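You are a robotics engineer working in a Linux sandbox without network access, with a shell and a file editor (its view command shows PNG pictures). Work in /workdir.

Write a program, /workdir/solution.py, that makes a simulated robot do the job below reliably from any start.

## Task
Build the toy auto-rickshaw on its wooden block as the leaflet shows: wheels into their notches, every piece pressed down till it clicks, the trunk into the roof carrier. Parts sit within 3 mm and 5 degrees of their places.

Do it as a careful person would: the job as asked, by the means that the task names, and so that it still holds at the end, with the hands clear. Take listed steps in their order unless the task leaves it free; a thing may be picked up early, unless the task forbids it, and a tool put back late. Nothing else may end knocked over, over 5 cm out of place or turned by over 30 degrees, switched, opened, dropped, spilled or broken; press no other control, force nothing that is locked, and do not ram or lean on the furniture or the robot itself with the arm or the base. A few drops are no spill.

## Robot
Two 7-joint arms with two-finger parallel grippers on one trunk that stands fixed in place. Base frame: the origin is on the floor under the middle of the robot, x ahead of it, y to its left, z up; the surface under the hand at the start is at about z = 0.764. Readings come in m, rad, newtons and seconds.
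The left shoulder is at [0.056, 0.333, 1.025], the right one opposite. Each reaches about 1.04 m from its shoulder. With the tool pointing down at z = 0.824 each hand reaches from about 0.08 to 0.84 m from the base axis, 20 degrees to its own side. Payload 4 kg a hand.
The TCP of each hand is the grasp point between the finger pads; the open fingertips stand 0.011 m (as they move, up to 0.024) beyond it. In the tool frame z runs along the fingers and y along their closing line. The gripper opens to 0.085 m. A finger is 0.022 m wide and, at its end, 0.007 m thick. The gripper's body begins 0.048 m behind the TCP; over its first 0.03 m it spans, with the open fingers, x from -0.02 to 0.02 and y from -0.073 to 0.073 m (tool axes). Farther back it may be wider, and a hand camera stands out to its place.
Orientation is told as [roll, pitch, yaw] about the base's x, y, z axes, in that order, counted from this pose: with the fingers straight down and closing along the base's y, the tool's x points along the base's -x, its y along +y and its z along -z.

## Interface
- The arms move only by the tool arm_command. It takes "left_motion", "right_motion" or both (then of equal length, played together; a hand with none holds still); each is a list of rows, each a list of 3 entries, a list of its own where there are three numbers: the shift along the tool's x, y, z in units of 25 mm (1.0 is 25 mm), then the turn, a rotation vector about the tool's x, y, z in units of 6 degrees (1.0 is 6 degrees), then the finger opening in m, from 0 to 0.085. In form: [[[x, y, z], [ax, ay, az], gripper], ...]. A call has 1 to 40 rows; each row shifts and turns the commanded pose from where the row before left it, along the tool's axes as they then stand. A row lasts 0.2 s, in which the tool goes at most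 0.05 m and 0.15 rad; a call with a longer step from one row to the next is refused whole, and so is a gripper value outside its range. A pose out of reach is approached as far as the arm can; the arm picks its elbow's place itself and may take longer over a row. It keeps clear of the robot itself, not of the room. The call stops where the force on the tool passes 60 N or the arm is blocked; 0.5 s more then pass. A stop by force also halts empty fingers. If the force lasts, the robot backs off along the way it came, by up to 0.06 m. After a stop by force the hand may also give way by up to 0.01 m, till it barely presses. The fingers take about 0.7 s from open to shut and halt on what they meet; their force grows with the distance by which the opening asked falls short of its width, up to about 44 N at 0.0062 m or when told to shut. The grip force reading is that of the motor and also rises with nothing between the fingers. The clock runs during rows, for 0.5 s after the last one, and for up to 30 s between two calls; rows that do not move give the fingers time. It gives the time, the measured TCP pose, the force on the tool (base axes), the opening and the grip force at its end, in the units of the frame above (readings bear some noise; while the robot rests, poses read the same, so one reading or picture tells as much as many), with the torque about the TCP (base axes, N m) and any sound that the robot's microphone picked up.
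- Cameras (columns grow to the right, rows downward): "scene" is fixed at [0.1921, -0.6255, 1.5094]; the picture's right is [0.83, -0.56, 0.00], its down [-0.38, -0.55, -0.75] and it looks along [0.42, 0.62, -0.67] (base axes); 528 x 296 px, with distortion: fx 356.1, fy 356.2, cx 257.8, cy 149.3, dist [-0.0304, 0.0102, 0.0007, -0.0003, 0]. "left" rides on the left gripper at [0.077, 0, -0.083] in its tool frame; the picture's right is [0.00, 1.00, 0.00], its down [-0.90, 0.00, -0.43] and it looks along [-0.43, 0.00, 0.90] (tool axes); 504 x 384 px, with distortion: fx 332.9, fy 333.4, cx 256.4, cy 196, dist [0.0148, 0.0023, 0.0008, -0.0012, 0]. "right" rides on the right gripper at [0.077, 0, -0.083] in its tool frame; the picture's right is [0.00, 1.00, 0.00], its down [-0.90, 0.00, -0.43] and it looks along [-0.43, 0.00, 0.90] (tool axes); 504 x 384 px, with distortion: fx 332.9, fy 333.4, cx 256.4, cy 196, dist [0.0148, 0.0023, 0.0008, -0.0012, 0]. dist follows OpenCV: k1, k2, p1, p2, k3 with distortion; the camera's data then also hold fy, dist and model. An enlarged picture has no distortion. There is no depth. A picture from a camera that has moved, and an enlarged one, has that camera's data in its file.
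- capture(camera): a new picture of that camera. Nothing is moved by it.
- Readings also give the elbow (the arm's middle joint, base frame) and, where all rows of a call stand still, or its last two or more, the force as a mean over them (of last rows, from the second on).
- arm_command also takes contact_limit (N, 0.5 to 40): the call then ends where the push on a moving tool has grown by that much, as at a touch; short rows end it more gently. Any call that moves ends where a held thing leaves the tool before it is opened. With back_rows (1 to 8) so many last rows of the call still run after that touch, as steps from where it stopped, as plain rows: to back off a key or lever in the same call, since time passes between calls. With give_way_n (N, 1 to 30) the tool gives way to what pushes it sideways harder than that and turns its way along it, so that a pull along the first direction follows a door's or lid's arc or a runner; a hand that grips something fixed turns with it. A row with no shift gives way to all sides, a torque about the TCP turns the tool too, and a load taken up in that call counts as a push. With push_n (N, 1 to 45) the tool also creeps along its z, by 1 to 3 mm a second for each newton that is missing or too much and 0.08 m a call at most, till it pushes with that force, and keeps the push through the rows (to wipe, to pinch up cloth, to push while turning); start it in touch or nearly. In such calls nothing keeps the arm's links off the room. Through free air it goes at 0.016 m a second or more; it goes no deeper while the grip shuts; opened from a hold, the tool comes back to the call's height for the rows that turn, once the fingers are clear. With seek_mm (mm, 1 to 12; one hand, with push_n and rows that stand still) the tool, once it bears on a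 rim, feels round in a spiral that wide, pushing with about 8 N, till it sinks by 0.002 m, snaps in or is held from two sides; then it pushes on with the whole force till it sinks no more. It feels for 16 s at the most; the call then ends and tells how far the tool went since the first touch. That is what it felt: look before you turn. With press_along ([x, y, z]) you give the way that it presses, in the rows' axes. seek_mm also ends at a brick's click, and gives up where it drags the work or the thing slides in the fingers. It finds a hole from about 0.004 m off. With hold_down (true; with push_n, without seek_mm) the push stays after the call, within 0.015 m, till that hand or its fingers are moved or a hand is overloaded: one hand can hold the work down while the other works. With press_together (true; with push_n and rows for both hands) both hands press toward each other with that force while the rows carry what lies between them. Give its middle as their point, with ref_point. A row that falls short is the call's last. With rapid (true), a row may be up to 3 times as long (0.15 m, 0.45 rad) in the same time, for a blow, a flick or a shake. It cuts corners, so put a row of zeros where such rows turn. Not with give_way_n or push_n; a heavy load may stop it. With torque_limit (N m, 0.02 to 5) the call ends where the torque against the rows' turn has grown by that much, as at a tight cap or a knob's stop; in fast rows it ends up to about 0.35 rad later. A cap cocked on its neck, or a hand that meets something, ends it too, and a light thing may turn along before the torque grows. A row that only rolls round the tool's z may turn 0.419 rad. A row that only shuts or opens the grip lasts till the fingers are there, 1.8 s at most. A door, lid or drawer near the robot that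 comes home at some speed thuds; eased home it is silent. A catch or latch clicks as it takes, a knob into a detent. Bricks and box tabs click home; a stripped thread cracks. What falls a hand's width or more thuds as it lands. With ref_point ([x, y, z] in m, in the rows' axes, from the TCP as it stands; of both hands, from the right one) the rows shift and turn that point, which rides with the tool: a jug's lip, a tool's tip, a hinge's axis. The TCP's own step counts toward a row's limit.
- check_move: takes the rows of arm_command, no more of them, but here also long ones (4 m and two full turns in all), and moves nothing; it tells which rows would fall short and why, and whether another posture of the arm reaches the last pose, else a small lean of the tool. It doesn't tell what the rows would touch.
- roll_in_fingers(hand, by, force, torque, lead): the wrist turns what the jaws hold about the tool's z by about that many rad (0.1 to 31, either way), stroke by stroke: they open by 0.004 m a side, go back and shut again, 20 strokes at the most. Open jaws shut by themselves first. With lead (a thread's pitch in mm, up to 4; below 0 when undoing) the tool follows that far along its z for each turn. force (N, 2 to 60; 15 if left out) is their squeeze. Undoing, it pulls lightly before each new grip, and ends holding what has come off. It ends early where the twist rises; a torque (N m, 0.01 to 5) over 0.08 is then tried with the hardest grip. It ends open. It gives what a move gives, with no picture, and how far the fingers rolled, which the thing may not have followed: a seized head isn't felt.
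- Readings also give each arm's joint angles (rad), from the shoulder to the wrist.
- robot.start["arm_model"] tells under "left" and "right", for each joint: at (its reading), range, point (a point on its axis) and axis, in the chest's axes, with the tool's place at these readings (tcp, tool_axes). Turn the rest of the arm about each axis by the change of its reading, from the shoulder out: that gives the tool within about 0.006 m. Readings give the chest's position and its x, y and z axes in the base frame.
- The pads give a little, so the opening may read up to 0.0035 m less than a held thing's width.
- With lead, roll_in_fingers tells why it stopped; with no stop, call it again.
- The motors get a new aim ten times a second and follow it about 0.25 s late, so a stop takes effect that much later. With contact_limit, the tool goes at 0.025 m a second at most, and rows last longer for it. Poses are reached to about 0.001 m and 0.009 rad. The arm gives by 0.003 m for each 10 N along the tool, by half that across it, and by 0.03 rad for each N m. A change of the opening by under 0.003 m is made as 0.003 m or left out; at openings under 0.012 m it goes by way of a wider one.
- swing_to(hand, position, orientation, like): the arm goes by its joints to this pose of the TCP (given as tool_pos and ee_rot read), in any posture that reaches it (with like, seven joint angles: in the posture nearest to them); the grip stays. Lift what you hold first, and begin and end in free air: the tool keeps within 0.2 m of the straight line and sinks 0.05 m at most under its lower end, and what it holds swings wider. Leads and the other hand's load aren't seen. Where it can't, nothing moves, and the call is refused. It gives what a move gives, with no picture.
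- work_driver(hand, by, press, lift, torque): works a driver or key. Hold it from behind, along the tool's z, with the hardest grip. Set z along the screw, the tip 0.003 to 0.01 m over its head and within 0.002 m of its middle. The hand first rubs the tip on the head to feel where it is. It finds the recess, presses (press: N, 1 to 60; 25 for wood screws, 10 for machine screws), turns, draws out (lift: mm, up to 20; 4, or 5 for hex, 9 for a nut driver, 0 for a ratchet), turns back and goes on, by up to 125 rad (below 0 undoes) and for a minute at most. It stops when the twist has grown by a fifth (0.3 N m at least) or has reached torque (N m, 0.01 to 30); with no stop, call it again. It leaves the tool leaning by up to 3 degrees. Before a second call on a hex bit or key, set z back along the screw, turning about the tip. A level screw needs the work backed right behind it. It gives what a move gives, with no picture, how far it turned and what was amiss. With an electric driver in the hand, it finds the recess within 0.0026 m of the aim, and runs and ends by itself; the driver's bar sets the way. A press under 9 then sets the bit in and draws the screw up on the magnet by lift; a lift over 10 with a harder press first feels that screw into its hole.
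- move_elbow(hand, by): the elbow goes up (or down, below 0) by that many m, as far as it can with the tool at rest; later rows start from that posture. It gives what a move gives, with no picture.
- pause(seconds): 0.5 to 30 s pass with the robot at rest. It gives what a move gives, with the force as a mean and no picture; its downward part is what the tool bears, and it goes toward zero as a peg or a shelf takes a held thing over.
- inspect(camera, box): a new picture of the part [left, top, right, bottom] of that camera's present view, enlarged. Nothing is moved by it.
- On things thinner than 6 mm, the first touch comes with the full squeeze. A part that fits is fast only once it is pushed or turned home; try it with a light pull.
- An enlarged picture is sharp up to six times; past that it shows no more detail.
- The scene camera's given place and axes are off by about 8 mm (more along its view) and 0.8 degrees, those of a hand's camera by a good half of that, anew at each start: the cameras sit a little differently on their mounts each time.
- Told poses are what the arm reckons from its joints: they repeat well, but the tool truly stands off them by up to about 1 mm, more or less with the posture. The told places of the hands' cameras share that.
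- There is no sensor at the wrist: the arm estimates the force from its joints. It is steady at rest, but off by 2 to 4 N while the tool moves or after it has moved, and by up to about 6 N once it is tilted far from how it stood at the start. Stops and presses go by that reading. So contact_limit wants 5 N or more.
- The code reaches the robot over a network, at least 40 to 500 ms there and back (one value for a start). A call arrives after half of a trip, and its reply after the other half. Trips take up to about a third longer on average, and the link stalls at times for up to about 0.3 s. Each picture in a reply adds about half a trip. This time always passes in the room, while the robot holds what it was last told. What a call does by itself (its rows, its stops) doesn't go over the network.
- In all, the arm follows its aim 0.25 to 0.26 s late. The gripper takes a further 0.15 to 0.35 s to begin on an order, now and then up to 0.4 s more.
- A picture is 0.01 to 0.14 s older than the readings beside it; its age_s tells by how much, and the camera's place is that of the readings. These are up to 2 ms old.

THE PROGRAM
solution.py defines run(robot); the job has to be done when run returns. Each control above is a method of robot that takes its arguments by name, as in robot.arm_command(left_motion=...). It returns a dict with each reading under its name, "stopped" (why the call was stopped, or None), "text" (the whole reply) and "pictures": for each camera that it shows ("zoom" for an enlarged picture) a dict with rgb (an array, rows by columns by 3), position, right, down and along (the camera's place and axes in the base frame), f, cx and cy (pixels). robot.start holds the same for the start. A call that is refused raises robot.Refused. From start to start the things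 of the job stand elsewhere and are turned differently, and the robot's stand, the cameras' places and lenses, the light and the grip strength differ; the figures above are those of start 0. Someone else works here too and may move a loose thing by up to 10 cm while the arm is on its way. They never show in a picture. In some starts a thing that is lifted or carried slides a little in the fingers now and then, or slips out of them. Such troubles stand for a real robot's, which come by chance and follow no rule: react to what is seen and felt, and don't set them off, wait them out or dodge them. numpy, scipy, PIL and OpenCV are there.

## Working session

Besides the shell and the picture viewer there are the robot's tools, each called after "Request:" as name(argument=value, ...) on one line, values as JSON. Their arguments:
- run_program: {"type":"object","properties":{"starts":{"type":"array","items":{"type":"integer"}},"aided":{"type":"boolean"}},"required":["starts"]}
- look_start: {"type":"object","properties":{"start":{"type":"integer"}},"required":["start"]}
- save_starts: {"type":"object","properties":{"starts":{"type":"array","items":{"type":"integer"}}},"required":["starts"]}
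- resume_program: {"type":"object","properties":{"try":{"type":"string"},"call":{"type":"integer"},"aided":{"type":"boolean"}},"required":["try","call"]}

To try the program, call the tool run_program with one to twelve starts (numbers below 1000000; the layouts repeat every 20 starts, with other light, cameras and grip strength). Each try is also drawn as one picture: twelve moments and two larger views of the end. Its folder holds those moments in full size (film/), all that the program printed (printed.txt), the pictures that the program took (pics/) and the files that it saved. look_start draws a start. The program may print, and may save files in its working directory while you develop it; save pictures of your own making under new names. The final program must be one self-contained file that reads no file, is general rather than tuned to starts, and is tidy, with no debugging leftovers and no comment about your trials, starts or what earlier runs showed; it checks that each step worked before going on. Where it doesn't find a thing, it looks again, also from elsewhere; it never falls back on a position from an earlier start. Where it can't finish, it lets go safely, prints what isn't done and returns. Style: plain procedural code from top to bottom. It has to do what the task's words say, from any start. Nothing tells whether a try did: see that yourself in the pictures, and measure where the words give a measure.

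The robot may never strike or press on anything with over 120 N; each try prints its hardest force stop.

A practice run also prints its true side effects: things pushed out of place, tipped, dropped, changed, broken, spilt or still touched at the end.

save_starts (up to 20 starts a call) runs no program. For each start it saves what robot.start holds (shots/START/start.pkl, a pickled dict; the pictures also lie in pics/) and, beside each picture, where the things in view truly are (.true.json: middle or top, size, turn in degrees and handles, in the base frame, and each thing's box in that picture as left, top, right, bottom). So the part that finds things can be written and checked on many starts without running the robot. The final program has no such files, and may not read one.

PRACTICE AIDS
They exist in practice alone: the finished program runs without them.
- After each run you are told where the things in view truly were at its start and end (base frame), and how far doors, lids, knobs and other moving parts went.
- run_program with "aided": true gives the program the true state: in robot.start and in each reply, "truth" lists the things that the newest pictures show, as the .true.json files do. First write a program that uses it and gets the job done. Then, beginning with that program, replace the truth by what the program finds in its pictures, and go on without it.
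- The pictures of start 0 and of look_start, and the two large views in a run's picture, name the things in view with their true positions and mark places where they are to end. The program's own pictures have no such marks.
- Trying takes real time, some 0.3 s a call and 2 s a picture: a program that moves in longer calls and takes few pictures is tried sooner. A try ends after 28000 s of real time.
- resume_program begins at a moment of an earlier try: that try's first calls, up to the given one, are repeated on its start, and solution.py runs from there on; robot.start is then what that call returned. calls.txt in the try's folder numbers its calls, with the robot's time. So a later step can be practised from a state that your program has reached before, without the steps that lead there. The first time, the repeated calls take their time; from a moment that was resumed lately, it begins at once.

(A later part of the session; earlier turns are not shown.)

```bash
cd /workdir && cat src/i_find.py
```

```text
# ---------------------------------------------------------------- finding the pieces

def judge(job, name, T, views):
    """How well the views bear out the piece at this pose, from 0 to about 1, by its edges and colours."""
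    shape, blockers = job["shapes"][name], known_things(job, [name])
    total = weight = 0.0
    for view in views:
        share, count = edge_agreement(shape, T, view, blockers)
        if not count:
            continue
        eye = carry(inverse(T), view["T"][:3, 3])
        probes, paints, signs = colour_probes(shape, eye, visible_edges(shape, eye), 80)
        seen = in_sight(view, carry(T, probes), blockers)
        if min((seen & (signs > 0)).sum(), (seen & (signs < 0)).sum()) < 8:
            continue
        evidence = colour_evidence(job, view, project(view, carry(T, probes))[0], paints)
        contrast = (evidence[seen & (signs > 0)].mean() - evidence[seen & (signs < 0)].mean()) / 2
        total += seen.mean() * (0.6 * share + 0.4 * contrast)
        weight += seen.mean()
    return total / max(weight, 0.6)


def score_of(fit):
    return fit[0]


def misplaced_paint(job, name, T, views):
    """How much of the piece at this pose shows the wrong one of its vivid colours; this tells front from back."""
    shape, wrong = job["shapes"][name], []
    vivid = np.intersect1d(shape["colours"], [COLOURS.index(colour) for colour in ("green", "red", "yellow")])
    for view in views:
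        points, paints, _ = visible_skin(shape, carry(inverse(T), view["T"][:3, 3]), 400)
        seen = in_sight(view, carry(T, points), known_things(job, [name]))
        if seen.any() and len(vivid):
            pixels = project(view, carry(T, points[seen]))[0]
            rival = colour_evidence(job, view, pixels, vivid[:, None]).max(0)
            wrong.append(np.maximum(0, rival - np.maximum(0, colour_evidence(job, view, pixels, paints[seen]))).mean())
    return np.mean(wrong) if wrong else 0


def ground_height(job, points):
    """The height of table or board under the points."""
    shape, T = job["shapes"]["board"], job["poses"]["board"]
    local = carry(inverse(T), points)
    height = np.full(len(points), TABLE_TOP * MM)
    for corners in shape["outlines"]:
        over = ((local[:, :2] > corners.min(0)[:2]) & (local[:, :2] < corners.max(0)[:2])).all(1)
        height[over] = np.maximum(height[over], corners[:, 2].max())
    return height + T[2, 3]


def hover_height(job, name, T):
    """How far the piece at this pose floats over the ground; below 0 it sinks into it."""
    points = carry(T, job["shapes"][name]["probes"])
    return (points[:, 2] - ground_height(job, points)).min()


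def colour_spots(job, name, views):
    """Places where the views show about as much of the piece's colours as it has, the likeliest first."""
    shape, board = job["shapes"][name], job["poses"]["board"]
    pitch, half = 4 * MM, 160
    paints, counts = np.unique(shape["skin"]["colour"], return_counts=True)
    paints, counts = paints[counts > 0.03 * counts.sum()], counts[counts > 0.03 * counts.sum()]
    expected = counts * shape["skin"]["area"] / 4 / pitch ** 2
    steps = np.arange(-int(shape["reach"] / pitch) - 5, int(shape["reach"] / pitch) + 6) * pitch
    radius = np.hypot(steps, steps[:, None]) / (shape["reach"] + pitch)
    disc, ring = (radius < 1) * (1 - 0.5 * radius ** 2), (radius >= 1) & (radius < radius[0].min())
    centre = carry(board, np.array([0, 45, TABLE_TOP + 25]) * MM)
    total, weight = 0, 0.3
    for view in views:
        above = from_above(view, centre, pitch, half)
        cover = cv2.filter2D(above["valid"].astype(np.float32), -1, disc / disc.sum()) ** 4
        above["valid"] &= sample(ground_of(job, view, [name]), above["pixels"]) < 2
        maps = np.clip(2 * colour_maps(job, view, above, paints), 0, 1)
        found = np.array([cv2.filter2D(m, -1, disc) for m in maps]) / expected[:, None, None]
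        merit = np.average(np.tanh(1.5 * found), 0, counts ** 0.3)
        merit -= 1.5 * cv2.filter2D(maps.max(0), -1, ring / ring.sum())
        total, weight = total + cover * merit, weight + cover
    local = carry(inverse(board), above["ground"])[..., :2]
    beyond = np.linalg.norm(local - np.clip(local, *job["shapes"]["board"]["bounds"][:, :2]), axis=2)
    merit = total / weight - 2 * beyond
    peaks = (merit >= cv2.dilate(merit, np.ones((11, 11)))) & (merit > 0.1)
    return above["ground"][peaks][np.argsort(-merit[peaks])]


def views_of(job, name, centre, views):
    """The three views that show most of the room that the piece would take up at the centre."""
    points = centre + sphere_points(40) * job["shapes"][name]["reach"] * [0.8, 0.8, 0.1] + EZ * 0.01
    shares = np.array([in_sight(view, points, known_things(job, [name])).mean() for view in views])
    return [views[k] for k in np.argsort(-shares)[:3] if shares[k] > max(0.3, shares.max() - 0.25)]


@functools.cache
def all_turns(name):
    """Orientations some 15 degrees apart; of those that look alike only one is kept."""
    tips = rotation([turn_between(down, -EZ) for down in np.r_[sphere_points(150), np.eye(3), -np.eye(3)]])
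    turns = (about(EZ, np.arange(0, 360, 15))[:, None] @ tips).reshape(-1, 3, 3)
    likeness = np.einsum("nij,tji->nt", turns, np.array(KIT[name]["twins"])[:, :3, :3])
    return turns[likeness[:, 0] > likeness.max(1) - 0.02]


def alike(name, A, B):
    """The angle between two poses of a piece, apart from turns that leave it the same."""
    return min(angle_between(A @ twin, B) for twin in KIT[name]["twins"])


def flips(name, T):
    """The poses that look somewhat like this one: the piece's body, without its peg, turned over or back to front."""
    low, high = shape_of(KIT[name]["model"])["bounds"]
    pivot, poses = np.r_[(low + high)[:2], high[2]] / 2, [T]
    for axis in np.eye(3):
        flipped = T @ nudged(np.eye(4), np.r_[0, 0, 0, axis * np.pi], pivot)
        if all(alike(name, flipped, U) > 20 for U in poses):
            poses.append(flipped)
    return poses[1:]


def scan_together(job, name, centre, views, turns, pitch, reach):
    """For each turn, the pose on which the views agree and its merit; the ground settles what they leave open."""
    shape = job["shapes"][name]
    resting = ground_height(job, centre[None]) - ((shape["hull"] - shape["middle"]) @ turns[:, 2].T).min(0)
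    scans = [scan(job, KIT[name]["model"], view, centre, turns, pitch, reach) for view in views]
    middles = np.array([poses[:, :3, 3] + turns @ shape["middle"] for poses, _ in scans])
    sights = unit(middles - np.array([view["T"][:3, 3] for view in views])[:, None])
    across = np.eye(3) - sights[..., :, None] * sights[..., None, :]
    pull = (across @ middles[..., None]).sum(0) + 0.02 * resting[:, None, None] * EZ[:, None]
    middle = np.linalg.solve(across.sum(0) + np.diag([0, 0, 0.02]), pull)[..., 0]
    discord = np.linalg.norm(across @ (middle - middles)[..., None], axis=(2, 3)).mean(0)
    poses = scans[0][0]
    poses[:, :3, 3] = middle - turns @ shape["middle"]
    return poses, np.mean([merit for _, merit in scans], 0) - 0.02 * discord / pitch


SMALL_TURNS = rotation(np.radians(3.5) * np.array([step for step in itertools.product(range(-3, 4), repeat=3)
                                                    if np.linalg.norm(step) < 3.1]))


def squared(shape, T):
    """The pose tipped about the shape's middle till the axis that is nearest to upright stands upright."""
    up = T[2, :3]
    axis = np.sign(up) * np.eye(3)[np.abs(up).argmax()]
    return T @ nudged(np.eye(4), np.r_[0, 0, 0, turn_between(axis, up)], shape["middle"])


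def settle(job, name, T, views, pitch):
    """Refines a rough pose of a resting piece; gives its score and the pose.

    The score is lower where the piece floats or sinks in, and nil where another piece of its kind is known to be."""
    shape = job["shapes"][name]
    near, merit = scan_together(job, name, carry(T, shape["middle"]), views, SMALL_TURNS @ T[:3, :3], pitch, 6)
    T = refine_pose(shape, near[merit.argmax()], views, known_things(job, [name]), (3, 2.5, 2, 1.5, 1, 1, 1, 1),
                    np.diag([0, 0, 0.3 / MM ** 2, 0, 0, 0]))
    height, others = hover_height(job, name, T), known_things(job, [name, "board", "leaflet"])
    if any(other is shape and distance_between(T, U) < 0.004 for other, U in others):
        return 0, T
    gap = clearance(shape, T, others, 0.05)
    sinking = 9 if distance_between(T, job["poses"]["board"] @ KIT[name]["pocket"]) < 0.006 else 2.5
    unlikely = max(0, min(height, gap) / MM - 3) + 2 * max(0, -height / MM - sinking) + 5 * max(0, -gap / MM - 2)
    return judge(job, name, T, views) - misplaced_paint(job, name, T, views) + 0.015 * T[2, 2] - 0.01 * unlikely, T


def fit_anywise(job, name, centre, views, tries=6):
    """The score and the likeliest pose of the piece near the centre, in any orientation.

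    The best find is also tried standing square on the ground, turned over and back to front."""
    shape, turns = job["shapes"][name], all_turns(name)
    pitch = np.clip(shape["reach"] / 16, 1.2 * MM, 5 * MM)
    poses, merit = scan_together(job, name, centre, views, turns, pitch, 7 if len(turns) > 500 else 18)
    tried = []
    for T in poses[np.argsort(-merit)[:200]]:
        if len(tried) < tries and all(alike(name, T, U) >= 20 for U in tried):
            tried.append(T)
    best = max((settle(job, name, T, views, pitch / 2) for T in tried), key=score_of)
    best = max(best, settle(job, name, squared(shape, best[1]), views, pitch / 2), key=score_of)
    return max([best] + [settle(job, name, T, views, pitch / 2) for T in flips(name, best[1])], key=score_of)
```

```bash
cd /workdir && cat src/l_sight.py src/m_run.py
```

```text
# ---------------------------------------------------------------- following the work by sight

def step_grid(first, second, axis, reach, pitch=1.2 * MM, count=10):
    """Small steps along two directions and about an axis, as rows of shift and turn."""
    k = np.array(list(itertools.product(range(-count, count + 1), repeat=3)))
    return np.c_[k[:, :2] @ np.array([first, second]) * pitch, k[:, 2:] * axis * min(1.25 * pitch / reach, 35 * pitch)]


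def likeliest_step(job, name, T, views, steps, pivot, pitch):
    """The pose, of those that the steps about the pivot lead to, whose edges and colours the views bear out best."""
    shape, blockers = job["shapes"][name], known_things(job, [name])
    turns = rotation(steps[:, 3:]).swapaxes(1, 2)
    merit = -0.002 * np.linalg.norm(steps * np.repeat([1, shape["reach"]], 3), axis=1) / pitch

    def pixels_of(view, points, batch):
        return project(view, (carry(T, points) - pivot) @ turns[batch] + (pivot + steps[batch, None, :3]))[0]

    for view in views:
        edges = edges_in_view(shape, T, view, blockers, 140)
        if len(edges["p"]) < 10:
            continue
        scale = min(1, project(view, pivot)[1] / view["f"] / (0.6 * pitch))
        image, valid = (cv2.resize(view[key], None, None, scale, scale, cv2.INTER_AREA) for key in ("image", "free"))
        maps = edge_maps(dict(image=image, valid=valid))
        eye = carry(inverse(T), view["T"][:3, 3])
        probes, paints, signs = colour_probes(shape, eye, visible_edges(shape, eye), 50)
        seen = in_sight(view, carry(T, probes), blockers)
        for batch in np.array_split(np.arange(len(steps)), 1 + len(steps) // 1000):
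            pixels = pixels_of(view, edges["p"], batch)
            dx, dy = (pixels_of(view, edges["p"] + edges["along"] * MM, batch) - pixels).T
            x, y = np.clip(np.round((pixels + 0.5) * scale - 0.5), 0, np.array(maps.shape[:0:-1]) - 1).astype(int).T
            layers = np.round(np.arctan2(dx, -dy) / np.pi * EDGE_BINS).astype(int) % EDGE_BINS
            merit[batch] += np.average(maps[layers, y, x], 0, np.where(edges["soft"], 0.15, 1.0))
            if seen.any():
                pixels = pixels_of(view, probes[seen], batch)
                evidence = colour_evidence(job, view, pixels, paints[seen]) * sample(view["free"], pixels)
                merit[batch] += 0.5 * evidence @ signs[seen] / len(signs)
    return nudged(T, steps[merit.argmax()], pivot)


def follow(job, name, T, views, freedom, pivot, stiffness, pitch=1.2 * MM, count=10):
    """Fits a thing that may have slid along two directions and turned about an axis; gives the score and the pose.

    The farther it would have gone, the more clearly the pictures have to speak for that."""
    shape, blockers = job["shapes"][name], known_things(job, [name])
    leap = likeliest_step(job, name, T, views, step_grid(*freedom, shape["reach"], pitch, count), pivot, pitch)
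    windows = 2.5 * pitch / MM, 2, 1.5, 1, 1, 0.7
    near, far = (refine_pose(shape, start, views, blockers, windows, stiffness) for start in (T, leap))
    stayed, went = ((judge(job, name, U, views), U) for U in (near, far))
    way = np.linalg.norm(carry(far, shape["hull"]) - carry(near, shape["hull"]), axis=1).mean()
    return went if score_of(went) > score_of(stayed) + min(0.14, 0.025 * way / MM) else stayed


def borne_out(score, expected, found):
    """Whether a fit is to be trusted; a lower score will do where the thing is found just where it was expected."""
    return score > (0.22 if distance_between(expected, found) < 0.0025 else 0.4)


def picture_of(job, hand, name, T):
    return take_picture(job, hand, carry(T, job["shapes"][name]["hull"]), 0.016)


def track(job, hand, name):
    """Corrects the pose of a resting piece by a picture from close by; tells whether the piece is still there."""
    T = job["poses"][name]
    views, middle = [picture_of(job, hand, name, T)], carry(T, job["shapes"][name]["middle"])
    score, found = follow(job, name, T, views, np.eye(3), middle, stiffness_of(3, 0.2, 1, 5))
    if borne_out(score, T, found):
        job["poses"][name] = found
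    else:
        forget(job, name, T)
    return name in job["poses"]


def see_vehicle(job, hand, view, freedom, stiffness):
    """The vehicle's pose as the view shows it past the piece in the working hand, or None."""
    T = job["poses"]["frame"]
    load = [(dict(shape, shrink=-2 * MM), U) for shape, U in hand_things(job, hand)[2:]]
    view = dict(view, blockers=view["blockers"] + load)
    view["free"] = cv2.erode(1 - silhouette(view, view["blockers"]), np.ones((5, 5)))
    score, found = follow(job, "vehicle", T, [view], freedom, T[:3, 3], stiffness, count=7)
    return found if borne_out(score, T, found) else None


def both_views(job, hand, name, T):
    """Pictures of a piece near the pose T from the working hand and from the other, which watches from its lookout.

    The vehicle is set to where the working hand's camera finds it, and the other camera is shifted to agree with that.
    So the small errors of both arms drop out."""
    frame = job["poses"]["frame"]
    own, other = (picture_of(job, camera, "vehicle", frame) for camera in (hand, OTHER[hand]))
    views = [picture_of(job, hand, name, T)]
    found = see_vehicle(job, hand, own, np.eye(3), stiffness_of(2, 0.02, 0.01, 0.3))
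    if found is not None:
        shift_board(job, levelled(shifted(found, EZ * (frame[2, 3] - found[2, 3]))))
    found = see_vehicle(job, hand, other, other["T"][:3, :3].T * [[1], [1], [0]], stiffness_of(0.7, 0.7, 0.01, 0.02))
    if found is not None:
        view = picture_of(job, OTHER[hand], name, T)
        views.append(dict(view, T=job["poses"]["frame"] @ inverse(found) @ view["T"]))
    return views


def share_in_sight(job, name, T, view):
    edges = visible_edges(job["shapes"][name], carry(inverse(T), view["T"][:3, 3]))
    return in_sight(view, carry(T, edges["p"]), known_things(job, [name])).mean()


def check_grip(job, hand):
    """Sees how the piece sits in the fingers, where it may have slid and turned; tells whether it could be made out.

    A piece that is mostly hidden is looked for farther off only if nothing speaks for its having stayed."""
    arm, name = job[hand], job[hand]["holds"]
    views = both_views(job, hand, name, arm["tool"] @ arm["grip"])
    T, R = arm["tool"] @ arm["grip"], np.kron(np.eye(2), arm["tool"][:3, :3])
    stiffness = R @ np.diag(8 / np.r_[np.full(3, MM), np.radians([0.7, 1.5, 0.7])] ** 2) @ R.T
    plain = np.mean([share_in_sight(job, name, T, view) for view in views]) > 0.45
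    freedom, fits = arm["tool"][:3, [0, 2, 1]].T, []
    for pitch, count in ((1.2 * MM, 10 if plain else 1), (3 * MM, 12)):
        if not fits or fits[0][0] < (0.4 if plain else 0.22):
            fits.append(follow(job, name, T, views, freedom, arm["tool"][:3, 3], stiffness, pitch, count))
    score, found = max(fits, key=score_of)
    if borne_out(score, T, found):
        arm["grip"] = inverse(arm["tool"]) @ found
    return borne_out(score, T, found)


def inspect_piece(job, hand, name):
    """Corrects the pose of a piece that was let go in the vehicle; tells whether it could be made out there."""
    views = both_views(job, hand, name, job["poses"][name])
    T = job["poses"][name]
    score, found = follow(job, name, T, views, T[:3, [0, 2, 1]].T, T[:3, 3], stiffness_of(2, 3, 3, 3), count=7)
    if score > 0.3:
        job["poses"][name] = found
    return score > 0.3
# ---------------------------------------------------------------- the job

STEPS = [("rear axle", "front wheel"), ("floor", "mudguard"), ("driver seat", "passenger seat", "headlamp"),
         ("handlebar",), ("rear shell", "cowl"), ("windscreen",), ("right door", "left door"), ("canopy",),
         ("roof carrier", "trunk")]


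def build(job):
    if not any(get_bearings(job) for _ in range(3)):
        return
    for name in KIT:
        if name not in job["poses"]:
            locate(job, name, job["survey"])
    for name in itertools.chain(*STEPS):
        if not fit_piece(job, name):
            return


def run(robot):
    job = start_job(robot)
    build(job)
    if giver := giver_of(job):
        put_aside(job, giver)
    for hand in HANDS:
        park(job, hand)
    missing = [name for name in KIT if name not in job["fitted"]]
    print("Not fitted: " + ", ".join(missing) if missing else "The rickshaw is built.")
```

```bash
cd /workdir && cat src/l_work.py
```

```text
# ---------------------------------------------------------------- handling a piece

LOW_HOVER, BLOCK_END = 0.012, 0.062
HOPS = [*np.zeros((2, 3)), *about(EZ, [0, 180, 60, 240, 120, 300]) @ EX * 0.0017,
        *about(EZ, np.arange(30, 360, 60)) @ EX * 0.003]


def lower(job, hand, depth, force, stride=1.5 * MM):
    """Lowers the tool slowly by the depth or till it meets the force."""
    move(job, hand, [shifted(job[hand]["tool"], -EZ * depth)], stride, rest=2, contact_limit=force)


def ease_off(job, hand, free):
    """Raises the tool till it bears about as little as it did in free air."""
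    for _ in range(5):
        push = job[hand]["force"][2] - free
        if push > 5:
            move(job, hand, [shifted(job[hand]["tool"], EZ * (push - 2) / 2.2 * MM)], 4 * MM, rest=2)


def push_down(job, hand, free, force, lowest):
    """Pushes down step by step till a click is heard, the tool bears the force, sinks to the lowest height or skids."""
    arm, start = job[hand], job[hand]["tool"]
    for _ in range(14):
        missing, skid = force - (arm["force"][2] - free), np.linalg.norm((arm["tool"] - start)[:2, 3])
        if job["clicked"] or missing < 3 or arm["tool"][2, 3] < lowest or skid > 0.003:
            break
        move(job, hand, [shifted(arm["tool"], -EZ * min(4, missing / 2) * MM)], 1.5 * MM, rest=2)
    ease_off(job, hand, free)


def let_go(job, hand, opening):
    arm = job[hand]
    set_opening(job, hand, opening)
    arm["holds"], arm["stays"] = None, False
    move(job, hand, [arm["tool"] @ offset(0, 0, -STAND_OFF)], 0.012, rest=2)


def pick_up(job, name, plan):
    """Takes the piece, from where it lies or from the other hand, and lifts it; tells whether the hand holds it."""
    hand, arm, planned, giver = plan["hand"], job[plan["hand"]], job["poses"][name], giver_of(job)
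    set_opening(job, hand, plan["come"])
    if not travel(job, hand, planned @ plan["lean"] @ plan["grasp"] @ offset(0, 0, -STAND_OFF), rest=2):
        return False
    if not track(job, hand, name):
        return False
    T = job["poses"][name]
    goal = T @ plan["lean"] @ plan["grasp"]
    gap = hand_clearance(goal, plan["come"], obstacles(job, [name]), MM)
    if distance_between(T, planned) > 0.012 or gap < 0.3 * MM:
        return False
    move(job, hand, [goal @ offset(0, 0, 10 - STAND_OFF), goal], 0.005, rest=2, contact_limit=10)
    arm["held_width"] = plan["width"]
    miss = inverse(arm["tool"]) @ goal
    if np.linalg.norm(miss[:3, 3]) < 0.003:
        set_opening(job, hand, 0)
    forget(job, name, T)
    if arm["opening"] or not still_held(arm):
        let_go(job, hand, plan["come"])
        return False
    arm["holds"] = name
    arm["grip"] = rigid(rotation(rotation_vector(miss[:3, :3]) * EY), miss[:3, 3] * [1, 0, 1]) @ inverse(plan["grasp"])
    if giver:
        let_go(job, giver, min(WIDEST, job[giver]["width"] + 10))
    else:
        move(job, hand, [shifted(arm["tool"], EZ * 0.018)], 0.005, rest=1)
    return True


def shove(job, name):
    """Pushes a piece that no hand can take a little way with shut fingers; it then has to be looked at anew.

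    Where that can't be done either, the piece may have been mistaken, and its search begins afresh."""
    plan = plan_shove(job, name)
    if plan:
        hand, first, last = plan
        job[hand]["shunned"].append(first)
        set_opening(job, hand, 0)
        if travel(job, hand, shifted(first, EZ * 0.04), rest=2):
            if come_down(job, hand, first, 0):
                move(job, hand, [last], 0.004, rest=2, contact_limit=8)
            tool = shifted(job[hand]["tool"], 0.15 * (first - last)[:3, 3])
            move(job, hand, [tool, shifted(tool, EZ * 0.04)], 0.01, rest=1)
    forget(job, name, job["poses"][name] if plan else job["poses"]["board"] @ KIT[name]["pocket"])


def bring_over(job, hand, end):
    """Carries the held piece to a height over its end pose where it is clear of everything."""
    arm, things = job[hand], obstacles(job)
    load = job["shapes"][arm["holds"]], arm["grip"]
    tools = [shifted(end @ inverse(arm["grip"]), EZ * height) for height in np.arange(0.025, 0.13, 0.01)]
    tools = [tool for tool, strain in zip(tools, postures(hand, tools)[1]) if strain < np.inf]
    if not tools:
        return False
    goal = max(tools, key=lambda tool: hand_clearance(tool, arm["width"], things, 0.012, load))
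    return travel(job, hand, goal, rest=2)


def come_down(job, hand, goal, height):
    """Lines the tool up over the goal, then lowers it to the height over it; tells whether the way was free."""
    level = rigid(goal[:3, :3], np.r_[goal[:2, 3], max(job[hand]["tool"][2, 3], goal[2, 3] + height)])
    move(job, hand, [level, shifted(goal, EZ * height)], 0.005, rest=2, contact_limit=8)
    return job[hand]["tool"][2, 3] < goal[2, 3] + height + 0.004


def hold_out(job, name, plan):
    """Holds the piece where the other hand can take it; tells whether it got there."""
    arm = job[plan["hand"]]
    arm["stays"] = travel(job, plan["hand"], plan["end"] @ inverse(arm["grip"]), rest=2)
    return arm["stays"]


def set_down(job, name, plan):
    """Stands the held piece on the board; tells whether it got there."""
    hand, arm = plan["hand"], job[plan["hand"]]
    if not bring_over(job, hand, plan["end"]):
        return False
    check_grip(job, hand)
    goal, free = plan["end"] @ inverse(arm["grip"]), arm["force"][2]
    come_down(job, hand, goal, 0.005)
    lower(job, hand, arm["tool"][2, 3] - goal[2, 3] + 0.002, 5, 0.7 * MM)
    ease_off(job, hand, free)
    job["poses"][name] = shifted(plan["end"], (arm["tool"][:3, 3] - goal[:3, 3]) * [1, 1, 0])
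    let_go(job, hand, plan["go"])
    return True


def nearly_home(job, name, T):
    """Whether the piece at this pose is in its notch or tray, or has its peg in the socket."""
    home = job["poses"]["frame"] @ KIT[name]["place"]
    x, y, z = T[:3, 3] - home[:3, 3]
    if KIT[name]["clicks"]:
        return np.hypot(x, y) < 0.003 and z < KIT[name]["caught"] and alike(name, T, home) < 9
    return np.linalg.norm([x, y, z]) < 0.0024 and alike(name, T, home) < (9 if KIT[name]["twins"] is ROLLING else 4)


def line_up(job, hand, home, hop):
    """Brings the held piece just over its place, as the cameras now show both; gives the tool's pose there or None."""
    arm = job[hand]
    if not still_held(arm) or not check_grip(job, hand):
        return None
    goal = shifted(job["poses"]["frame"] @ home @ inverse(arm["grip"]), hop)
    roomy = hand_clearance(goal, arm["width"], obstacles(job), MM) > -2 * MM - np.linalg.norm(hop)
    return goal if roomy and come_down(job, hand, goal, LOW_HOVER) else None


def feel_down(job, hand, name, goal):
    """Lowers the held piece into its place; tells whether it sank in.

    A peg that gets past the rim is pushed as hard as the grip allows, unless that could tip the vehicle."""
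    arm, entry = job[hand], KIT[name]
    free, lever = arm["force"][2], np.linalg.norm((goal @ arm["grip"] - goal)[:2, 3])
    if entry["clicks"]:
        lower(job, hand, arm["tool"][2, 3] - goal[2, 3] - 0.003, 10)
        firm = entry["place"][0, 3] < BLOCK_END and arm["tool"][2, 3] < goal[2, 3] + entry["caught"]
        push_down(job, hand, free, min(38, 0.6 / lever) if firm else 5, goal[2, 3] - 0.002)
    else:
        lower(job, hand, arm["tool"][2, 3] - goal[2, 3] + 0.002, 5)
        ease_off(job, hand, free)
    return arm["tool"][2, 3] < goal[2, 3] + entry["caught"]


def insert(job, name, plan):
    """Puts the held piece into its place and lets go; tells whether it went in.

    Where it lands on the rim, it is lifted, looked at again and tried a little to the sides."""
    hand, arm = plan["hand"], job[plan["hand"]]
    home = inverse(job["poses"]["frame"]) @ plan["end"]
    for k, hop in enumerate(HOPS):
        if k % 3 == 0 and (not bring_over(job, hand, job["poses"]["frame"] @ home)
                           or line_up(job, hand, home, hop) is None):
            return False
        goal = line_up(job, hand, home, hop)
        if goal is None:
            return False
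        sunk = feel_down(job, hand, name, goal)
        if job["clicked"] or (sunk and check_grip(job, hand) and nearly_home(job, name, arm["tool"] @ arm["grip"])):
            job["poses"][name] = job["poses"]["frame"] @ home
            let_go(job, hand, plan["go"])
            return True
        lift = max(0.005, goal[2, 3] + LOW_HOVER - arm["tool"][2, 3])
        move(job, hand, [shifted(arm["tool"], EZ * lift)], 0.005, rest=2)
    return False


def over_socket(name, points):
    """Which points, in the piece's axes, lie over a socket that a fingertip could slip into."""
    rims = np.reshape(KIT[name]["model"]()[1], (-1, 4, 4, 3))[:, :, 0, :2]
    low, high = rims.min(1), rims.max(1)
    return ((points[..., None, :2] > low) & (points[..., None, :2] < high) & (high - low > 8 * MM)).all(-1).any(-1)


def press_poses(job, name, hands, room):
    """The hand and the tool pose that put shut fingertips on the piece's top, as near over its peg as there is room."""
    shape, T = job["shapes"][name], job["poses"][name]
    top = shape["skin"]["p"][shape["skin"]["n"][:, 2] > 0.95]
    top = top[~hidden(shape, EZ * 2.0, top)]
    top = top[np.argsort(np.linalg.norm(top[:, :2], axis=1))[:400:4]]
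    turns = about(EZ, np.arange(0, 360, 30)) @ levelled(T)[:3, :3] @ POINTING_DOWN
    tools = np.array([rigid(R, point + EZ * fingertip(0) * MM) for point in carry(T, top) for R in turns])
    lever = np.repeat(np.linalg.norm(top[:, :2], axis=1), len(turns))
    tips = np.array([(x, y, fingertip(0)) for x in (-7, 7) for y in (-2.5, 2.5)]) * MM
    unsure = over_socket(name, np.array([carry(inverse(T) @ tool, tips) for tool in tools])).sum(1)
    bounds = np.ravel([lever / 0.004 + unsure + reach_cost(job, hand, tools, 0 * lever) + room(tools)
                       for hand in hands])
    others = obstacles(job, [name])

    def tightness(k):
        tool = tools[k % len(tools)]
        gap = min(hand_clearance(shifted(tool, EZ * up), 0, others, 4 * MM) for up in (-0.003, 0.01))
        tips_first = gap > MM and hand_clearance(shifted(tool, EZ * 3 * MM), 0, [(shape, T)], 3 * MM) > 2 * MM
        return 3 * MM / gap if tips_first else np.inf

    k, _ = cheapest(bounds, tightness)
    return (None, None) if k is None else (hands[k // len(tools)], tools[k % len(tools)])


def touch_top(job, name, hands=HANDS, room=lambda tools: 0):
    """Brings shut fingertips down on the piece; gives the hand and the force that it bore in free air."""
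    hand, goal = press_poses(job, name, hands, room)
    if hand is None:
        return None, 0
    set_opening(job, hand, 0)
    if not travel(job, hand, shifted(goal, EZ * 0.03), rest=2):
        return None, 0
    come_down(job, hand, goal, 0.006)
    free = job[hand]["force"][2]
    lower(job, hand, 0.011, 8)
    return hand, free


def press_home(job, name):
    """Presses the piece, whose peg is in its socket, down with shut fingers; gives the hand that did.

    Where the piece lies far beyond the block, the other hand holds the vehicle's rear down meanwhile."""
    forward, holder, hands, room = job["poses"]["frame"][:3, 0], None, HANDS, lambda tools: 0
    if KIT[name]["place"][0, 3] > BLOCK_END + 0.015:
        rear = "left" if forward[1] < 0 else "right"
        holder, _ = touch_top(job, "passenger seat", [rear], lambda tools: 3 + 3 * tools[:, :3, 0] @ forward)
    if holder:
        move(job, holder, [], rest=3, push_n=12, hold_down=True)
        job[holder]["stays"] = True
        hands, room = [OTHER[holder]], lambda tools: 3 - 3 * tools[:, :3, 0] @ forward
    hand, free = touch_top(job, name, hands, room)
    if hand:
        push_down(job, hand, free, 56, job[hand]["tool"][2, 3] - 0.006)
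    for used in filter(None, (hand, holder)):
        move(job, used, [shifted(job[used]["tool"], EZ * 0.045)], 0.01, rest=2)
        job[used]["stays"] = False
    if hand and holder:
        park(job, holder)
    return hand


def put_aside(job, hand):
    """Frees the hand: a piece that it still holds is lowered onto a free part of the board."""
    arm, name = job[hand], job[hand]["holds"]
    shape, T = job["shapes"][name], arm["tool"] @ arm["grip"]
    job["poses"].pop(name, None)
    if arm["width"] > 0.8:
        bottom = carry(T, shape["hull"])[:, 2].min()
        base = np.r_[carry(T, shape["middle"])[:2], bottom]
        for spot in free_spots(job, name, min(shape["reach"], 0.04)):
            if bring_over(job, hand, shifted(T, spot - base)):
                lower(job, hand, 0.13, 6, 3 * MM)
                break
    forget(job, name, arm["tool"] @ arm["grip"])
    let_go(job, hand, min(WIDEST, max(arm["width"], arm["held_width"]) + 12))


def make_fast(job, hand, name):
    """Checks the piece that was let go at its place and presses it till it clicks; tells whether it is home."""
    home = inverse(job["poses"]["frame"]) @ job["poses"][name]
    seated = job["clicked"]
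    for presses_left in (2, 1, 0):
        if seated or hand is None:
            break
        if not inspect_piece(job, hand, name) or not nearly_home(job, name, job["poses"][name]):
            break
        if not KIT[name]["clicks"]:
            return True
        if presses_left:
            hand = press_home(job, name)
            seated = job["clicked"]
        else:
            seated = distance_between(job["poses"][name], job["poses"]["frame"] @ home) < MM
    if seated:
        job["poses"][name] = job["poses"]["frame"] @ home
    else:
        forget(job, name, job["poses"][name])
    return seated


def carry_out(job, name, plan):
    """Makes the planned move; tells whether the piece is home. Tool poses at which it fails are shunned."""
    hand, start = plan["hand"], job["poses"][name] @ plan["lean"]
    job["clicked"] = False
    if not pick_up(job, name, plan):
        job[hand]["shunned"].append(start @ plan["grasp"])
    elif not dict(place=insert, stop=set_down, handover=hold_out)[plan["kind"]](job, name, plan):
        if still_held(job[hand]):
            job[hand]["shunned"].append(plan["end"] @ plan["grasp"])
        put_aside(job, hand)
    elif plan["kind"] == "place":
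        return make_fast(job, hand, name)
    return False


def fit_piece(job, name):
    """Brings the piece to its place, finding it anew as often as it gets away; tells whether it sits there."""
    for hand in HANDS:
        job[hand]["shunned"] = []
    for _ in range(24):
        if giver := giver_of(job):
            park(job, OTHER[giver])
            job["poses"].pop(name, None)
            if not still_held(job[giver]) or not check_grip(job, giver):
                put_aside(job, giver)
                continue
            job["poses"][name] = job[giver]["tool"] @ job[giver]["grip"]
        elif not recover(job, name):
            return False
        plan = plan_move(job, name)
        if plan is None and giver:
            put_aside(job, giver)
        elif plan is None:
            shove(job, name)
        elif carry_out(job, name, plan):
            job["fitted"].append(name)
            job["shapes"]["vehicle"] = vehicle_shape(fast_pieces(job))
            return True
    return False
```

```bash
cd /workdir && cat src/k_grasp.py
```

```text
# ---------------------------------------------------------------- choosing hand, grasp and way

STEEPEST, STOP_COST, SHOVE, STAND_OFF = 62, 4.0, 0.03, 45


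@functools.cache
def grasps_of(name):
    """Ways to hold the piece: the tool's poses in the piece's axes, the widths held (mm) and how poor each hold is."""
    found = []
    for axis, *ranges in KIT[name]["pinches"]:
        low, high = np.array([span(extent) for extent in ranges]).T
        width, y = (high - low)[axis], np.eye(3)[axis]
        steps = [[(a + b) / 2] if k == axis else np.linspace(a, b, int(min(b - a, 60)) + 2)
                 for k, (a, b) in enumerate(zip(low, high))]
        face = np.array(list(itertools.product(*steps)))
        for z in about(y, np.arange(0, 360, 15)) @ np.roll(y, 1):
            x = np.cross(y, z)
            across, along = face @ x, face @ z
            half = np.ptp(across) / 2
            count = min(6, int(half / 5) + 1)
            sides = across.mean() + np.arange(-count, count + 1) * max(5, half / 6)
            for side, depth in itertools.product(sides, (3.5, 5, 8, 12, 17, 24)):
                under = np.abs(across - side) < PAD_WIDTH / 2 - 1.5
                if not under.any():
                    continue
                tip = along[under].min() + depth
                under &= along < tip
                spread = np.sqrt(across[under].var() + along[under].var() + 1)
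                contact = face[under].mean(0)
                cost = (3 / spread + min(np.hypot(*contact[:2]), 40) / 30 + abs(contact @ x - side) / 8
                        + max(0, 12 - depth) ** 2 / 60 + max(0, tip - contact @ z - 12) / 6)
                place = (side * x + face[0, axis] * y + (tip - fingertip(width)) * z) * MM
                found += [(rigid(np.c_[s * x, s * y, z], place), width, cost) for s in (1, -1)]
    return tuple(map(np.array, zip(*found)))


@functools.cache
def rests_of(name):
    """Poses in which the piece stands firmly on flat ground at the origin, each with the radius of its foot."""
    shape = shape_of(KIT[name]["model"])
    if KIT[name]["twins"] is ROLLING:
        return [(rigid(p=-EZ * shape["bounds"][0, 2]), shape["reach"])]
    cloud = np.random.default_rng(0).uniform(*shape["bounds"], (8000, 3))
    centre = cloud[depth_outside(shape, cloud).min(1) < 0].mean(0)
    rests = []
    for *down, distance in np.unique(np.round(ConvexHull(shape["hull"]).equations, 5), axis=0):
        R = rotation(turn_between(np.array(down), -EZ))
        rest = rigid(R, np.r_[-(R @ centre)[:2], -distance])
        points = carry(rest, shape["hull"])
        foot = points[points[:, 2] < 0.2 * MM, :2]
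        margin = -ConvexHull(foot, qhull_options="QJ").equations[:, 2].max() if len(foot) > 3 else 0
        known = any((rest @ twin)[2, :3] @ other[2, :3] > 0.99 for other, _ in rests for twin in KIT[name]["twins"])
        if margin > 0.12 * carry(rest, centre)[2] and not known:
            rests.append((rest, np.linalg.norm(foot, axis=1).max()))
    return rests


def lean_cost(tools):
    tilt = np.degrees(np.arccos(np.clip(-tools[..., 2, 2], -1, 1)))
    return np.where(tilt < STEEPEST, 0.8 * (tilt / 45) ** 2, np.inf)


def hand_corners(tools, widths):
    """The outermost corners of the hand at each of the tool poses."""
    tips = [np.c_[np.full(len(widths), x), s * (widths / 2 + 12), fingertip(widths)] * MM
            for x in span(PAD_WIDTH) for s in (-1, 1)]
    wrist = shape_of(wrist_model, 8.0)["hull"]
    corners = np.concatenate([np.stack(tips, 1), np.broadcast_to(wrist, (len(widths), *wrist.shape))], 1)
    return corners @ tools[..., :3, :3].swapaxes(-1, -2) + tools[..., None, :3, 3]


def like_shunned(job, hand, tools):
    """For each tool pose, how many of the poses at which the hand has just failed are like it."""
    changes = [np.abs(inverse(failed) @ tools - np.eye(4)) for failed in job[hand]["shunned"]]
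    return sum((change < [0.35, 0.35, 0.35, 0.02]).all((-1, -2)) for change in changes)


def reach_cost(job, hand, tools, widths, rise=0.02):
    """The cost of working at and above each tool pose: for lean, strain, hanging low off the board, crossing over
    and being like a pose that has just failed."""
    cost = lean_cost(tools)
    use = np.flatnonzero(cost < np.inf)
    if len(use):
        tools, bounds = tools[use], job["shapes"]["board"]["bounds"]
        corners = hand_corners(tools, widths[use])
        height = corners[..., 2] - job["table"]
        local = carry(inverse(job["poses"]["board"]), corners)[..., :2]
        beyond = np.linalg.norm(local - np.clip(local, *bounds[:, :2]), axis=2)
        hanging = np.maximum(0, np.minimum(beyond - 0.08, 0.25) - height).max(1)
        cost[use] += np.where(height.min(1) > MM, 30 * hanging, np.inf)
        cost[use] += np.where(np.linalg.norm(corners - lookout(job, OTHER[hand]), axis=2).min(1) > 0.22,
                              4 * np.maximum(0, -SIDE[hand] * tools[:, 1, 3] - 0.1), np.inf)
        cost[use] += 1.5 * like_shunned(job, hand, tools)
        higher, back = tools + np.outer(np.r_[0, 0, rise, 0], [0, 0, 0, 1]), tools @ offset(0, 0, -STAND_OFF)
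        cost[use] += np.max([postures(hand, poses)[1] for poses in (tools, higher, back)], 0)
    return cost


def cheapest(bounds, extra):
    """The option with the least cost and that cost; extra(k) is what option k costs above its bound."""
    best, least, patience = None, np.inf, 0.1
    for k in np.argsort(bounds):
        if bounds[k] + patience >= least:
            break
        cost = bounds[k] + extra(k)
        patience += 0.015 * (cost < np.inf)
        if cost < least:
            best, least = k, cost
    return best, least


def finger_room(piece_at, tool, width, things):
    """The cost of a grasp for its tightness, and the opening with which the fingers best come and go."""
    gap = hand_clearance(tool, width, things, 4 * MM)
    if gap < MM or hand_clearance(tool, width + 2, [piece_at], MM) < 0.3 * MM:
        return np.inf, None
    options = []
    for opening in np.clip(width + np.array([12, 8, 5]), 13, WIDEST):
        least = gap
        for back in (0, 10, 22, STAND_OFF):
            if least > MM:
                least = min(least, hand_clearance(tool @ offset(0, 0, -back), opening, [*things, piece_at], 4 * MM))
        options.append((least, opening))
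        if least > 0.9 * gap:
            break
    gap, opening = max(options)
    for up in (0.012, 0.03):
        gap = min(gap, hand_clearance(shifted(tool, EZ * up), width, things, 4 * MM))
    return (3 * MM / gap - 0.75 if gap > MM else np.inf), opening


def free_spots(job, name, foot):
    """Flat places on the board, clear of its pockets, with the most room round them."""
    board = job["poses"]["board"]
    spots = carry(board, np.array([(x, y, 0) for x in range(-400, 401, 15) for y in range(-105, 200, 15)]) * MM)
    spots[:, 2] = ground_height(job, spots)
    disc = np.vstack([about(EZ, np.arange(0, 360, 15)) @ EX * (foot + 0.008) * share for share in (0.3, 0.55, 0.8, 1)])
    flat = (ground_height(job, (spots[:, None] + disc).reshape(-1, 3)).reshape(len(spots), -1) == spots[:, 2:]).all(1)
    spots = spots[flat]
    pegs = np.vstack([carry(board @ KIT[other]["pocket"], job["shapes"][other]["probes"]) for other in KIT])
    holes = cKDTree(pegs[pegs[:, 2] < board[2, 3] + (TRAY_TOP - 1) * MM, :2])
    others = cKDTree(np.vstack([carry(T, shape["skin"]["p"][::20])[:, :2]
                                for shape, T in known_things(job, [name, "board"])]))
    room = others.query(spots[:, :2])[0] * ((holes.query(spots[:, :2])[0] > foot + 0.005) | (foot > 0.035))
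    chosen = []
    for k in np.argsort(-room):
        if room[k] > foot + 0.01 and all(np.linalg.norm(spots[k] - spot) > 0.04 for spot in chosen):
            chosen.append(spots[k])
    return chosen[:24]


def upright(name, T):
    """Of the poses that look the same, the one with the piece's top most upward."""
    return max((T @ twin for twin in KIT[name]["twins"]), key=lambda U: U[2, 2])


def giver_of(job):
    """The hand that holds a piece out for the other to take, or None."""
    return next((hand for hand in HANDS if job[hand]["holds"]), None)


def giving_hand(tool, width):
    """The room that a hand takes as it holds a piece out, opens and draws back."""
    stages = [(0, width)] + [(back, min(WIDEST, width + 10)) for back in np.linspace(0, STAND_OFF, 4)]
    return [(part, tool @ offset(0, 0, -back)) for back, opening in stages for part in hand_shapes(opening)]


def leanings(job, name, T):
    """The piece's pose, then that pose tipped more and more as a hand at the edge of reach has to lean outward."""
    middle = carry(T, job["shapes"][name]["middle"])
    axis = unit(np.cross(middle - shoulder(nearer_hands(middle)[0]), EZ))
    return [nudged(T, np.r_[0, 0, 0, axis * lean], middle) for lean in np.radians([0, 4, 8, 14])]


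def plan_move(job, name):
    """The best next move of the piece, or None.

    A move names hand, grasp, width, the openings to come and to go with, the piece's pose at its end
    and what that end is: its "place", a "stop" on the board or a "handover"."""
    T = job["poses"][name] = upright(name, job["poses"][name])
    for start in [T] if giver_of(job) else leanings(job, name, T):
        if plan := plan_from(job, name, start) or (None if giver_of(job) else plan_handover(job, name, start)):
            return dict(plan, lean=inverse(T) @ start)
    return None


def shortlist(grasps, costs, tightness):
    """The cheapest grasps that have room, no two of them much alike, and their costs."""
    chosen = {}
    for g in np.argsort(costs)[:np.isfinite(costs).sum()]:
        new = all(distance_between(grasps[g], grasps[h]) > 0.006 or angle_between(grasps[g], grasps[h]) > 20
                  for h in chosen)
        if len(chosen) < 30 and new and (cost := costs[g] + tightness(g)) < np.inf:
            chosen[g] = cost
    return chosen


def plan_handover(job, name, start):
    """A move that holds the piece out over the board so that the other hand can take it as its place demands."""
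    shape, things = job["shapes"][name], obstacles(job, [name])
    grasps, widths, poorness = grasps_of(name)
    home = job["poses"]["frame"] @ KIT[name]["place"]
    spots = carry(job["poses"]["board"], np.array([(-230, 0, 130), (230, 0, 130), (0, -40, 260)]) * MM)

    def choices(hand, T):
        return shortlist(grasps, poorness + reach_cost(job, hand, T @ grasps, widths),
                         lambda g: finger_room((shape, T), T @ grasps[g], widths[g], things)[0])

    @functools.cache
    def meeting(hand, first, last):
        giving, opening = giving_hand(grasps[first], widths[first]), min(WIDEST, widths[last] + 8)
        if any(hand_clearance(grasps[last] @ offset(0, 0, -back), opening, giving, 0.005) < 0.005
               for back in (0, 22, STAND_OFF)):
            return np.inf, None
        midway = unit(grasps[first, :3, 2] + grasps[last, :3, 2])
        turns = about(EZ, np.arange(0, 360, 20)) @ rotation(turn_between(midway, -EZ))
        poses = np.array([rigid(R, spot - R @ shape["middle"]) for spot in spots for R in turns])
        pairs = (hand, first), (OTHER[hand], last)
        cost = sum(reach_cost(job, side, poses @ grasps[g], np.full(len(poses), widths[g])) for side, g in pairs)
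        apart = sum(-SIDE[side] * (poses @ grasps[g])[:, 1, 2] for side, g in pairs)
        cost += np.where(apart > 0.4, 2 - apart + 3 * poses[:, 2, 3], np.inf)
        k, least = cheapest(cost, lambda k: 0 if all(hand_clearance(poses[k] @ grasps[g], WIDEST, things, 0.03) >= 0.03
                                                     for _, g in pairs) else np.inf)
        return least, poses[k] if k is not None else None

    options = {}
    for hand in HANDS:
        firsts = choices(hand, start)
        lasts = choices(OTHER[hand], home) if firsts else {}
        options.update({(hand, first, last): firsts[first] + lasts[last] for first in firsts for last in lasts})
    k, _ = cheapest(np.array(list(options.values())), lambda k: meeting(*list(options)[k])[0])
    if k is None:
        return None
    hand, g, _ = option = list(options)[k]
    return dict(hand=hand, grasp=grasps[g], width=widths[g], end=meeting(*option)[1], kind="handover",
                come=finger_room((shape, start), start @ grasps[g], widths[g], things)[1])


def plan_from(job, name, start):
    """The best move of the piece to its place or, where no grasp serves both ends, to a stop on the board."""
    shape, things, giver = job["shapes"][name], obstacles(job, [name]), giver_of(job)
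    grasps, widths, poorness = grasps_of(name)
    twins = np.array(KIT[name]["twins"])
    homes = job["poses"]["frame"] @ KIT[name]["place"] @ twins
    rests = rests_of(name)
    giving = giving_hand(job[giver]["tool"], job[giver]["width"]) if giver else []

    def room(T, g):
        return finger_room((shape, T), T @ grasps[g], widths[g], things)

    def move_of(hand, g, end, kind):
        return dict(hand=HANDS[hand], grasp=grasps[g], width=widths[g], end=end, kind=kind,
                    come=room_at_start(g)[1], go=room(end, g)[1])

    @functools.cache
    def room_at_start(g):
        return finger_room((shape, start), start @ grasps[g], widths[g], things + giving)

    @functools.cache
    def room_at_home(t, g):
        return room(homes[t], g)[0]

    picking = np.array([poorness + reach_cost(job, hand, start @ grasps, widths) + (np.inf if hand == giver else 0)
                        for hand in HANDS])
    placing = np.array([[reach_cost(job, hand, T @ grasps, widths, 0.07) + lean_cost(T @ grasps) / 2 for T in homes]
                        for hand in HANDS])

    def best_finish(before, extra):
        def cost(k):
            _, t, g = np.unravel_index(k, placing.shape)
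            first = extra(g)
            return first + room_at_home(t, g) if first < np.inf else first
        k, least = cheapest((before + placing).ravel(), cost)
        return least, k is not None and np.unravel_index(k, placing.shape)

    direct, choice = best_finish(picking[:, None], lambda g: room_at_start(g)[0])
    if direct < picking.min() + STOP_COST + 2 or not rests:
        return move_of(choice[0], choice[2], homes[choice[1]], "place") if choice else None

    resting = np.array([[np.where(hand_corners(rest @ twin @ grasps, widths)[..., 2].min(1) > 2 * MM,
                                  lean_cost(rest @ twin @ grasps), np.inf) for twin in twins] for rest, _ in rests])
    regrasping = resting[:, 0] + poorness
    finishes = [best_finish(cost, lambda g: 0) for cost in regrasping]
    onward = [(least, choice and choice[2]) for least, choice in finishes]
    later = (resting.min(1) + np.array([least for least, _ in finishes])[:, None]).min(0) + STOP_COST + regrasping
    onward = [min(now, (row.min(), row.argmin())) for now, row in zip(onward, later)]
    bounds = picking[:, None, None] + resting + np.array([least for least, _ in onward])[:, None, None] + STOP_COST

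    @functools.cache
    def stops(r):
        poses = [rigid(R, spot) @ rests[r][0] for spot in free_spots(job, name, rests[r][1])
                 for R in about(EZ, np.arange(0, 360, 20))]
        others = known_things(job, [name, "board"])
        poses = np.reshape([T for T in poses if clearance(shape, T, others, 0.01) >= 0.01], (-1, 4, 4))
        g = onward[r][1]
        hands = [HANDS[finishes[r][1][0]]] if onward[r][0] == finishes[r][0] else HANDS
        costs = [reach_cost(job, hand, poses @ grasps[g], np.full(len(poses), widths[g])) for hand in hands]
        return poses, np.min(costs, 0)

    @functools.cache
    def best_stop(hand, r, t, g):
        poses, after = stops(r)
        ends = poses @ twins[t]
        cost = reach_cost(job, HANDS[hand], ends @ grasps[g], np.full(len(ends), widths[g])) + after
        cost += np.linalg.norm(ends[:, :3, 3] - start[:3, 3], axis=1)
        cost[np.argsort(cost)[40:]] = np.inf
        k, least = cheapest(cost, lambda k: room(ends[k], g)[0] + room(poses[k], onward[r][1])[0])
        return (least - resting[r, t, g] - resting[r, 0, onward[r][1]], ends[k]) if k is not None else (np.inf, None)

    def cost_by_stop(k):
        option = np.unravel_index(k, bounds.shape)
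        first = room_at_start(option[3])[0]
        return first + best_stop(*option)[0] if first < np.inf else first

    k, least = cheapest(np.where(bounds < direct, bounds, np.inf).ravel(), cost_by_stop)
    if least < direct:
        option = np.unravel_index(k, bounds.shape)
        return move_of(option[0], option[3], best_stop(*option)[1], "stop")
    return move_of(choice[0], choice[2], homes[choice[1]], "place") if choice else None


def pick_cost(job, name, T):
    """The cost of the easiest grasp of the piece at this pose."""
    grasps, widths, poorness = grasps_of(name)
    piece_at, things = (job["shapes"][name], T), obstacles(job, [name])
    bounds = poorness + np.min([reach_cost(job, hand, T @ grasps, widths) for hand in HANDS], 0)
    return cheapest(bounds, lambda g: finger_room(piece_at, T @ grasps[g], widths[g], things)[0])[1]


def shove_stroke(job, name, contact, direction):
    """The hand and the first and last tool pose with which shut fingers push the piece at the contact, or None."""
    shape, T, things = job["shapes"][name], job["poses"][name], obstacles(job, [name])
    hand, levels = nearer_hands(contact)[0], carry(T, shape["hull"])[:, 2]
    outward, heading = (np.degrees(np.arctan2(v[1], v[0])) for v in (contact - shoulder(hand), direction))
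    heights = np.arange(levels.min() + 3 * MM, max(levels.max() - 2 * MM, levels.min() + 4 * MM), 4 * MM)
    for height, tilt, spin in itertools.product(heights, (0, 15, 30), (90, 270, 0, 180)):
        R = rotation(turn_between(-EZ, slanted(outward, tilt))) @ about(EZ, heading + spin) @ POINTING_DOWN
        tool = rigid(R, contact - R[:, 2] * fingertip(0) * MM)
        tool[2, 3] += height - hand_corners(tool[None], np.zeros(1))[..., 2].min()
        line = [shifted(tool, direction * k * 3 * MM) for k in range(-14, 15)]
        touch = next((k for k, U in enumerate(line) if hand_clearance(U, 0, [(shape, T)], MM) < 0), 0)
        stroke = line[touch - 3:touch + int(SHOVE / (3 * MM))]
        if 3 <= touch < 16 and np.isfinite(postures(hand, [*stroke, shifted(stroke[0], EZ * 0.04)])[1]).all() and all(
                hand_clearance(U, 0, things, 2 * MM) >= 2 * MM for U in stroke):
            return hand, stroke[0], stroke[-1]
    return None


def plan_shove(job, name):
    """For a piece that no hand can take: the push after which it should be easiest to take, or None.

    The piece is expected to slide and turn as flat things do, and to go farther where a corner of it is held back.
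    Pushes that would run it into something come last, and none is made twice."""
    shape, T, others = job["shapes"][name], job["poses"][name], known_things(job, [name, "board"])
    points, middle, flat = carry(T, shape["probes"]), carry(T, shape["middle"]), squared(shape, T)
    flat[2, 3] += points[:, 2].min() - carry(flat, shape["probes"])[:, 2].min()
    goal, gyration = carry(job["poses"]["board"], job["shapes"]["board"]["middle"]), shape["reach"] / 2

    def jam(end):
        return max(0, -hover_height(job, name, end) - 2 * MM, -clearance(shape, end, others, MM) - MM)

    options = []
    for direction, share in itertools.product(about(EZ, np.arange(0, 360, 30)) @ EX, (-0.6, -0.3, 0, 0.3, 0.6)):
        side = np.cross(EZ, direction)
        lever = share * np.abs((points - middle) @ side).max()
        rear = ((points - middle) @ direction)[np.abs((points - middle) @ side - lever) < 0.01].min(initial=0)
        step = np.r_[direction * gyration ** 2, -EZ * lever] * SHOVE / (gyration ** 2 + lever ** 2)
        end = min((shifted(nudged(flat, step, middle), direction * farther)
                   for farther in ((0, 0.01, 0.02) if share else (0,))), key=jam)
        cost = 20 + jam(end) / MM if jam(end) else min(15, *(pick_cost(job, name, U) + k
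                                                             for k, U in enumerate(leanings(job, name, end))))
        cost += 20 * np.linalg.norm(carry(end, shape["middle"]) - goal)
        options.append((cost, middle + direction * rear + side * lever, direction))
    strokes = (shove_stroke(job, name, contact, direction) for _, contact, direction in sorted(options, key=score_of))
    return next((stroke for stroke in strokes if stroke and not like_shunned(job, *stroke[:2])), None)
```

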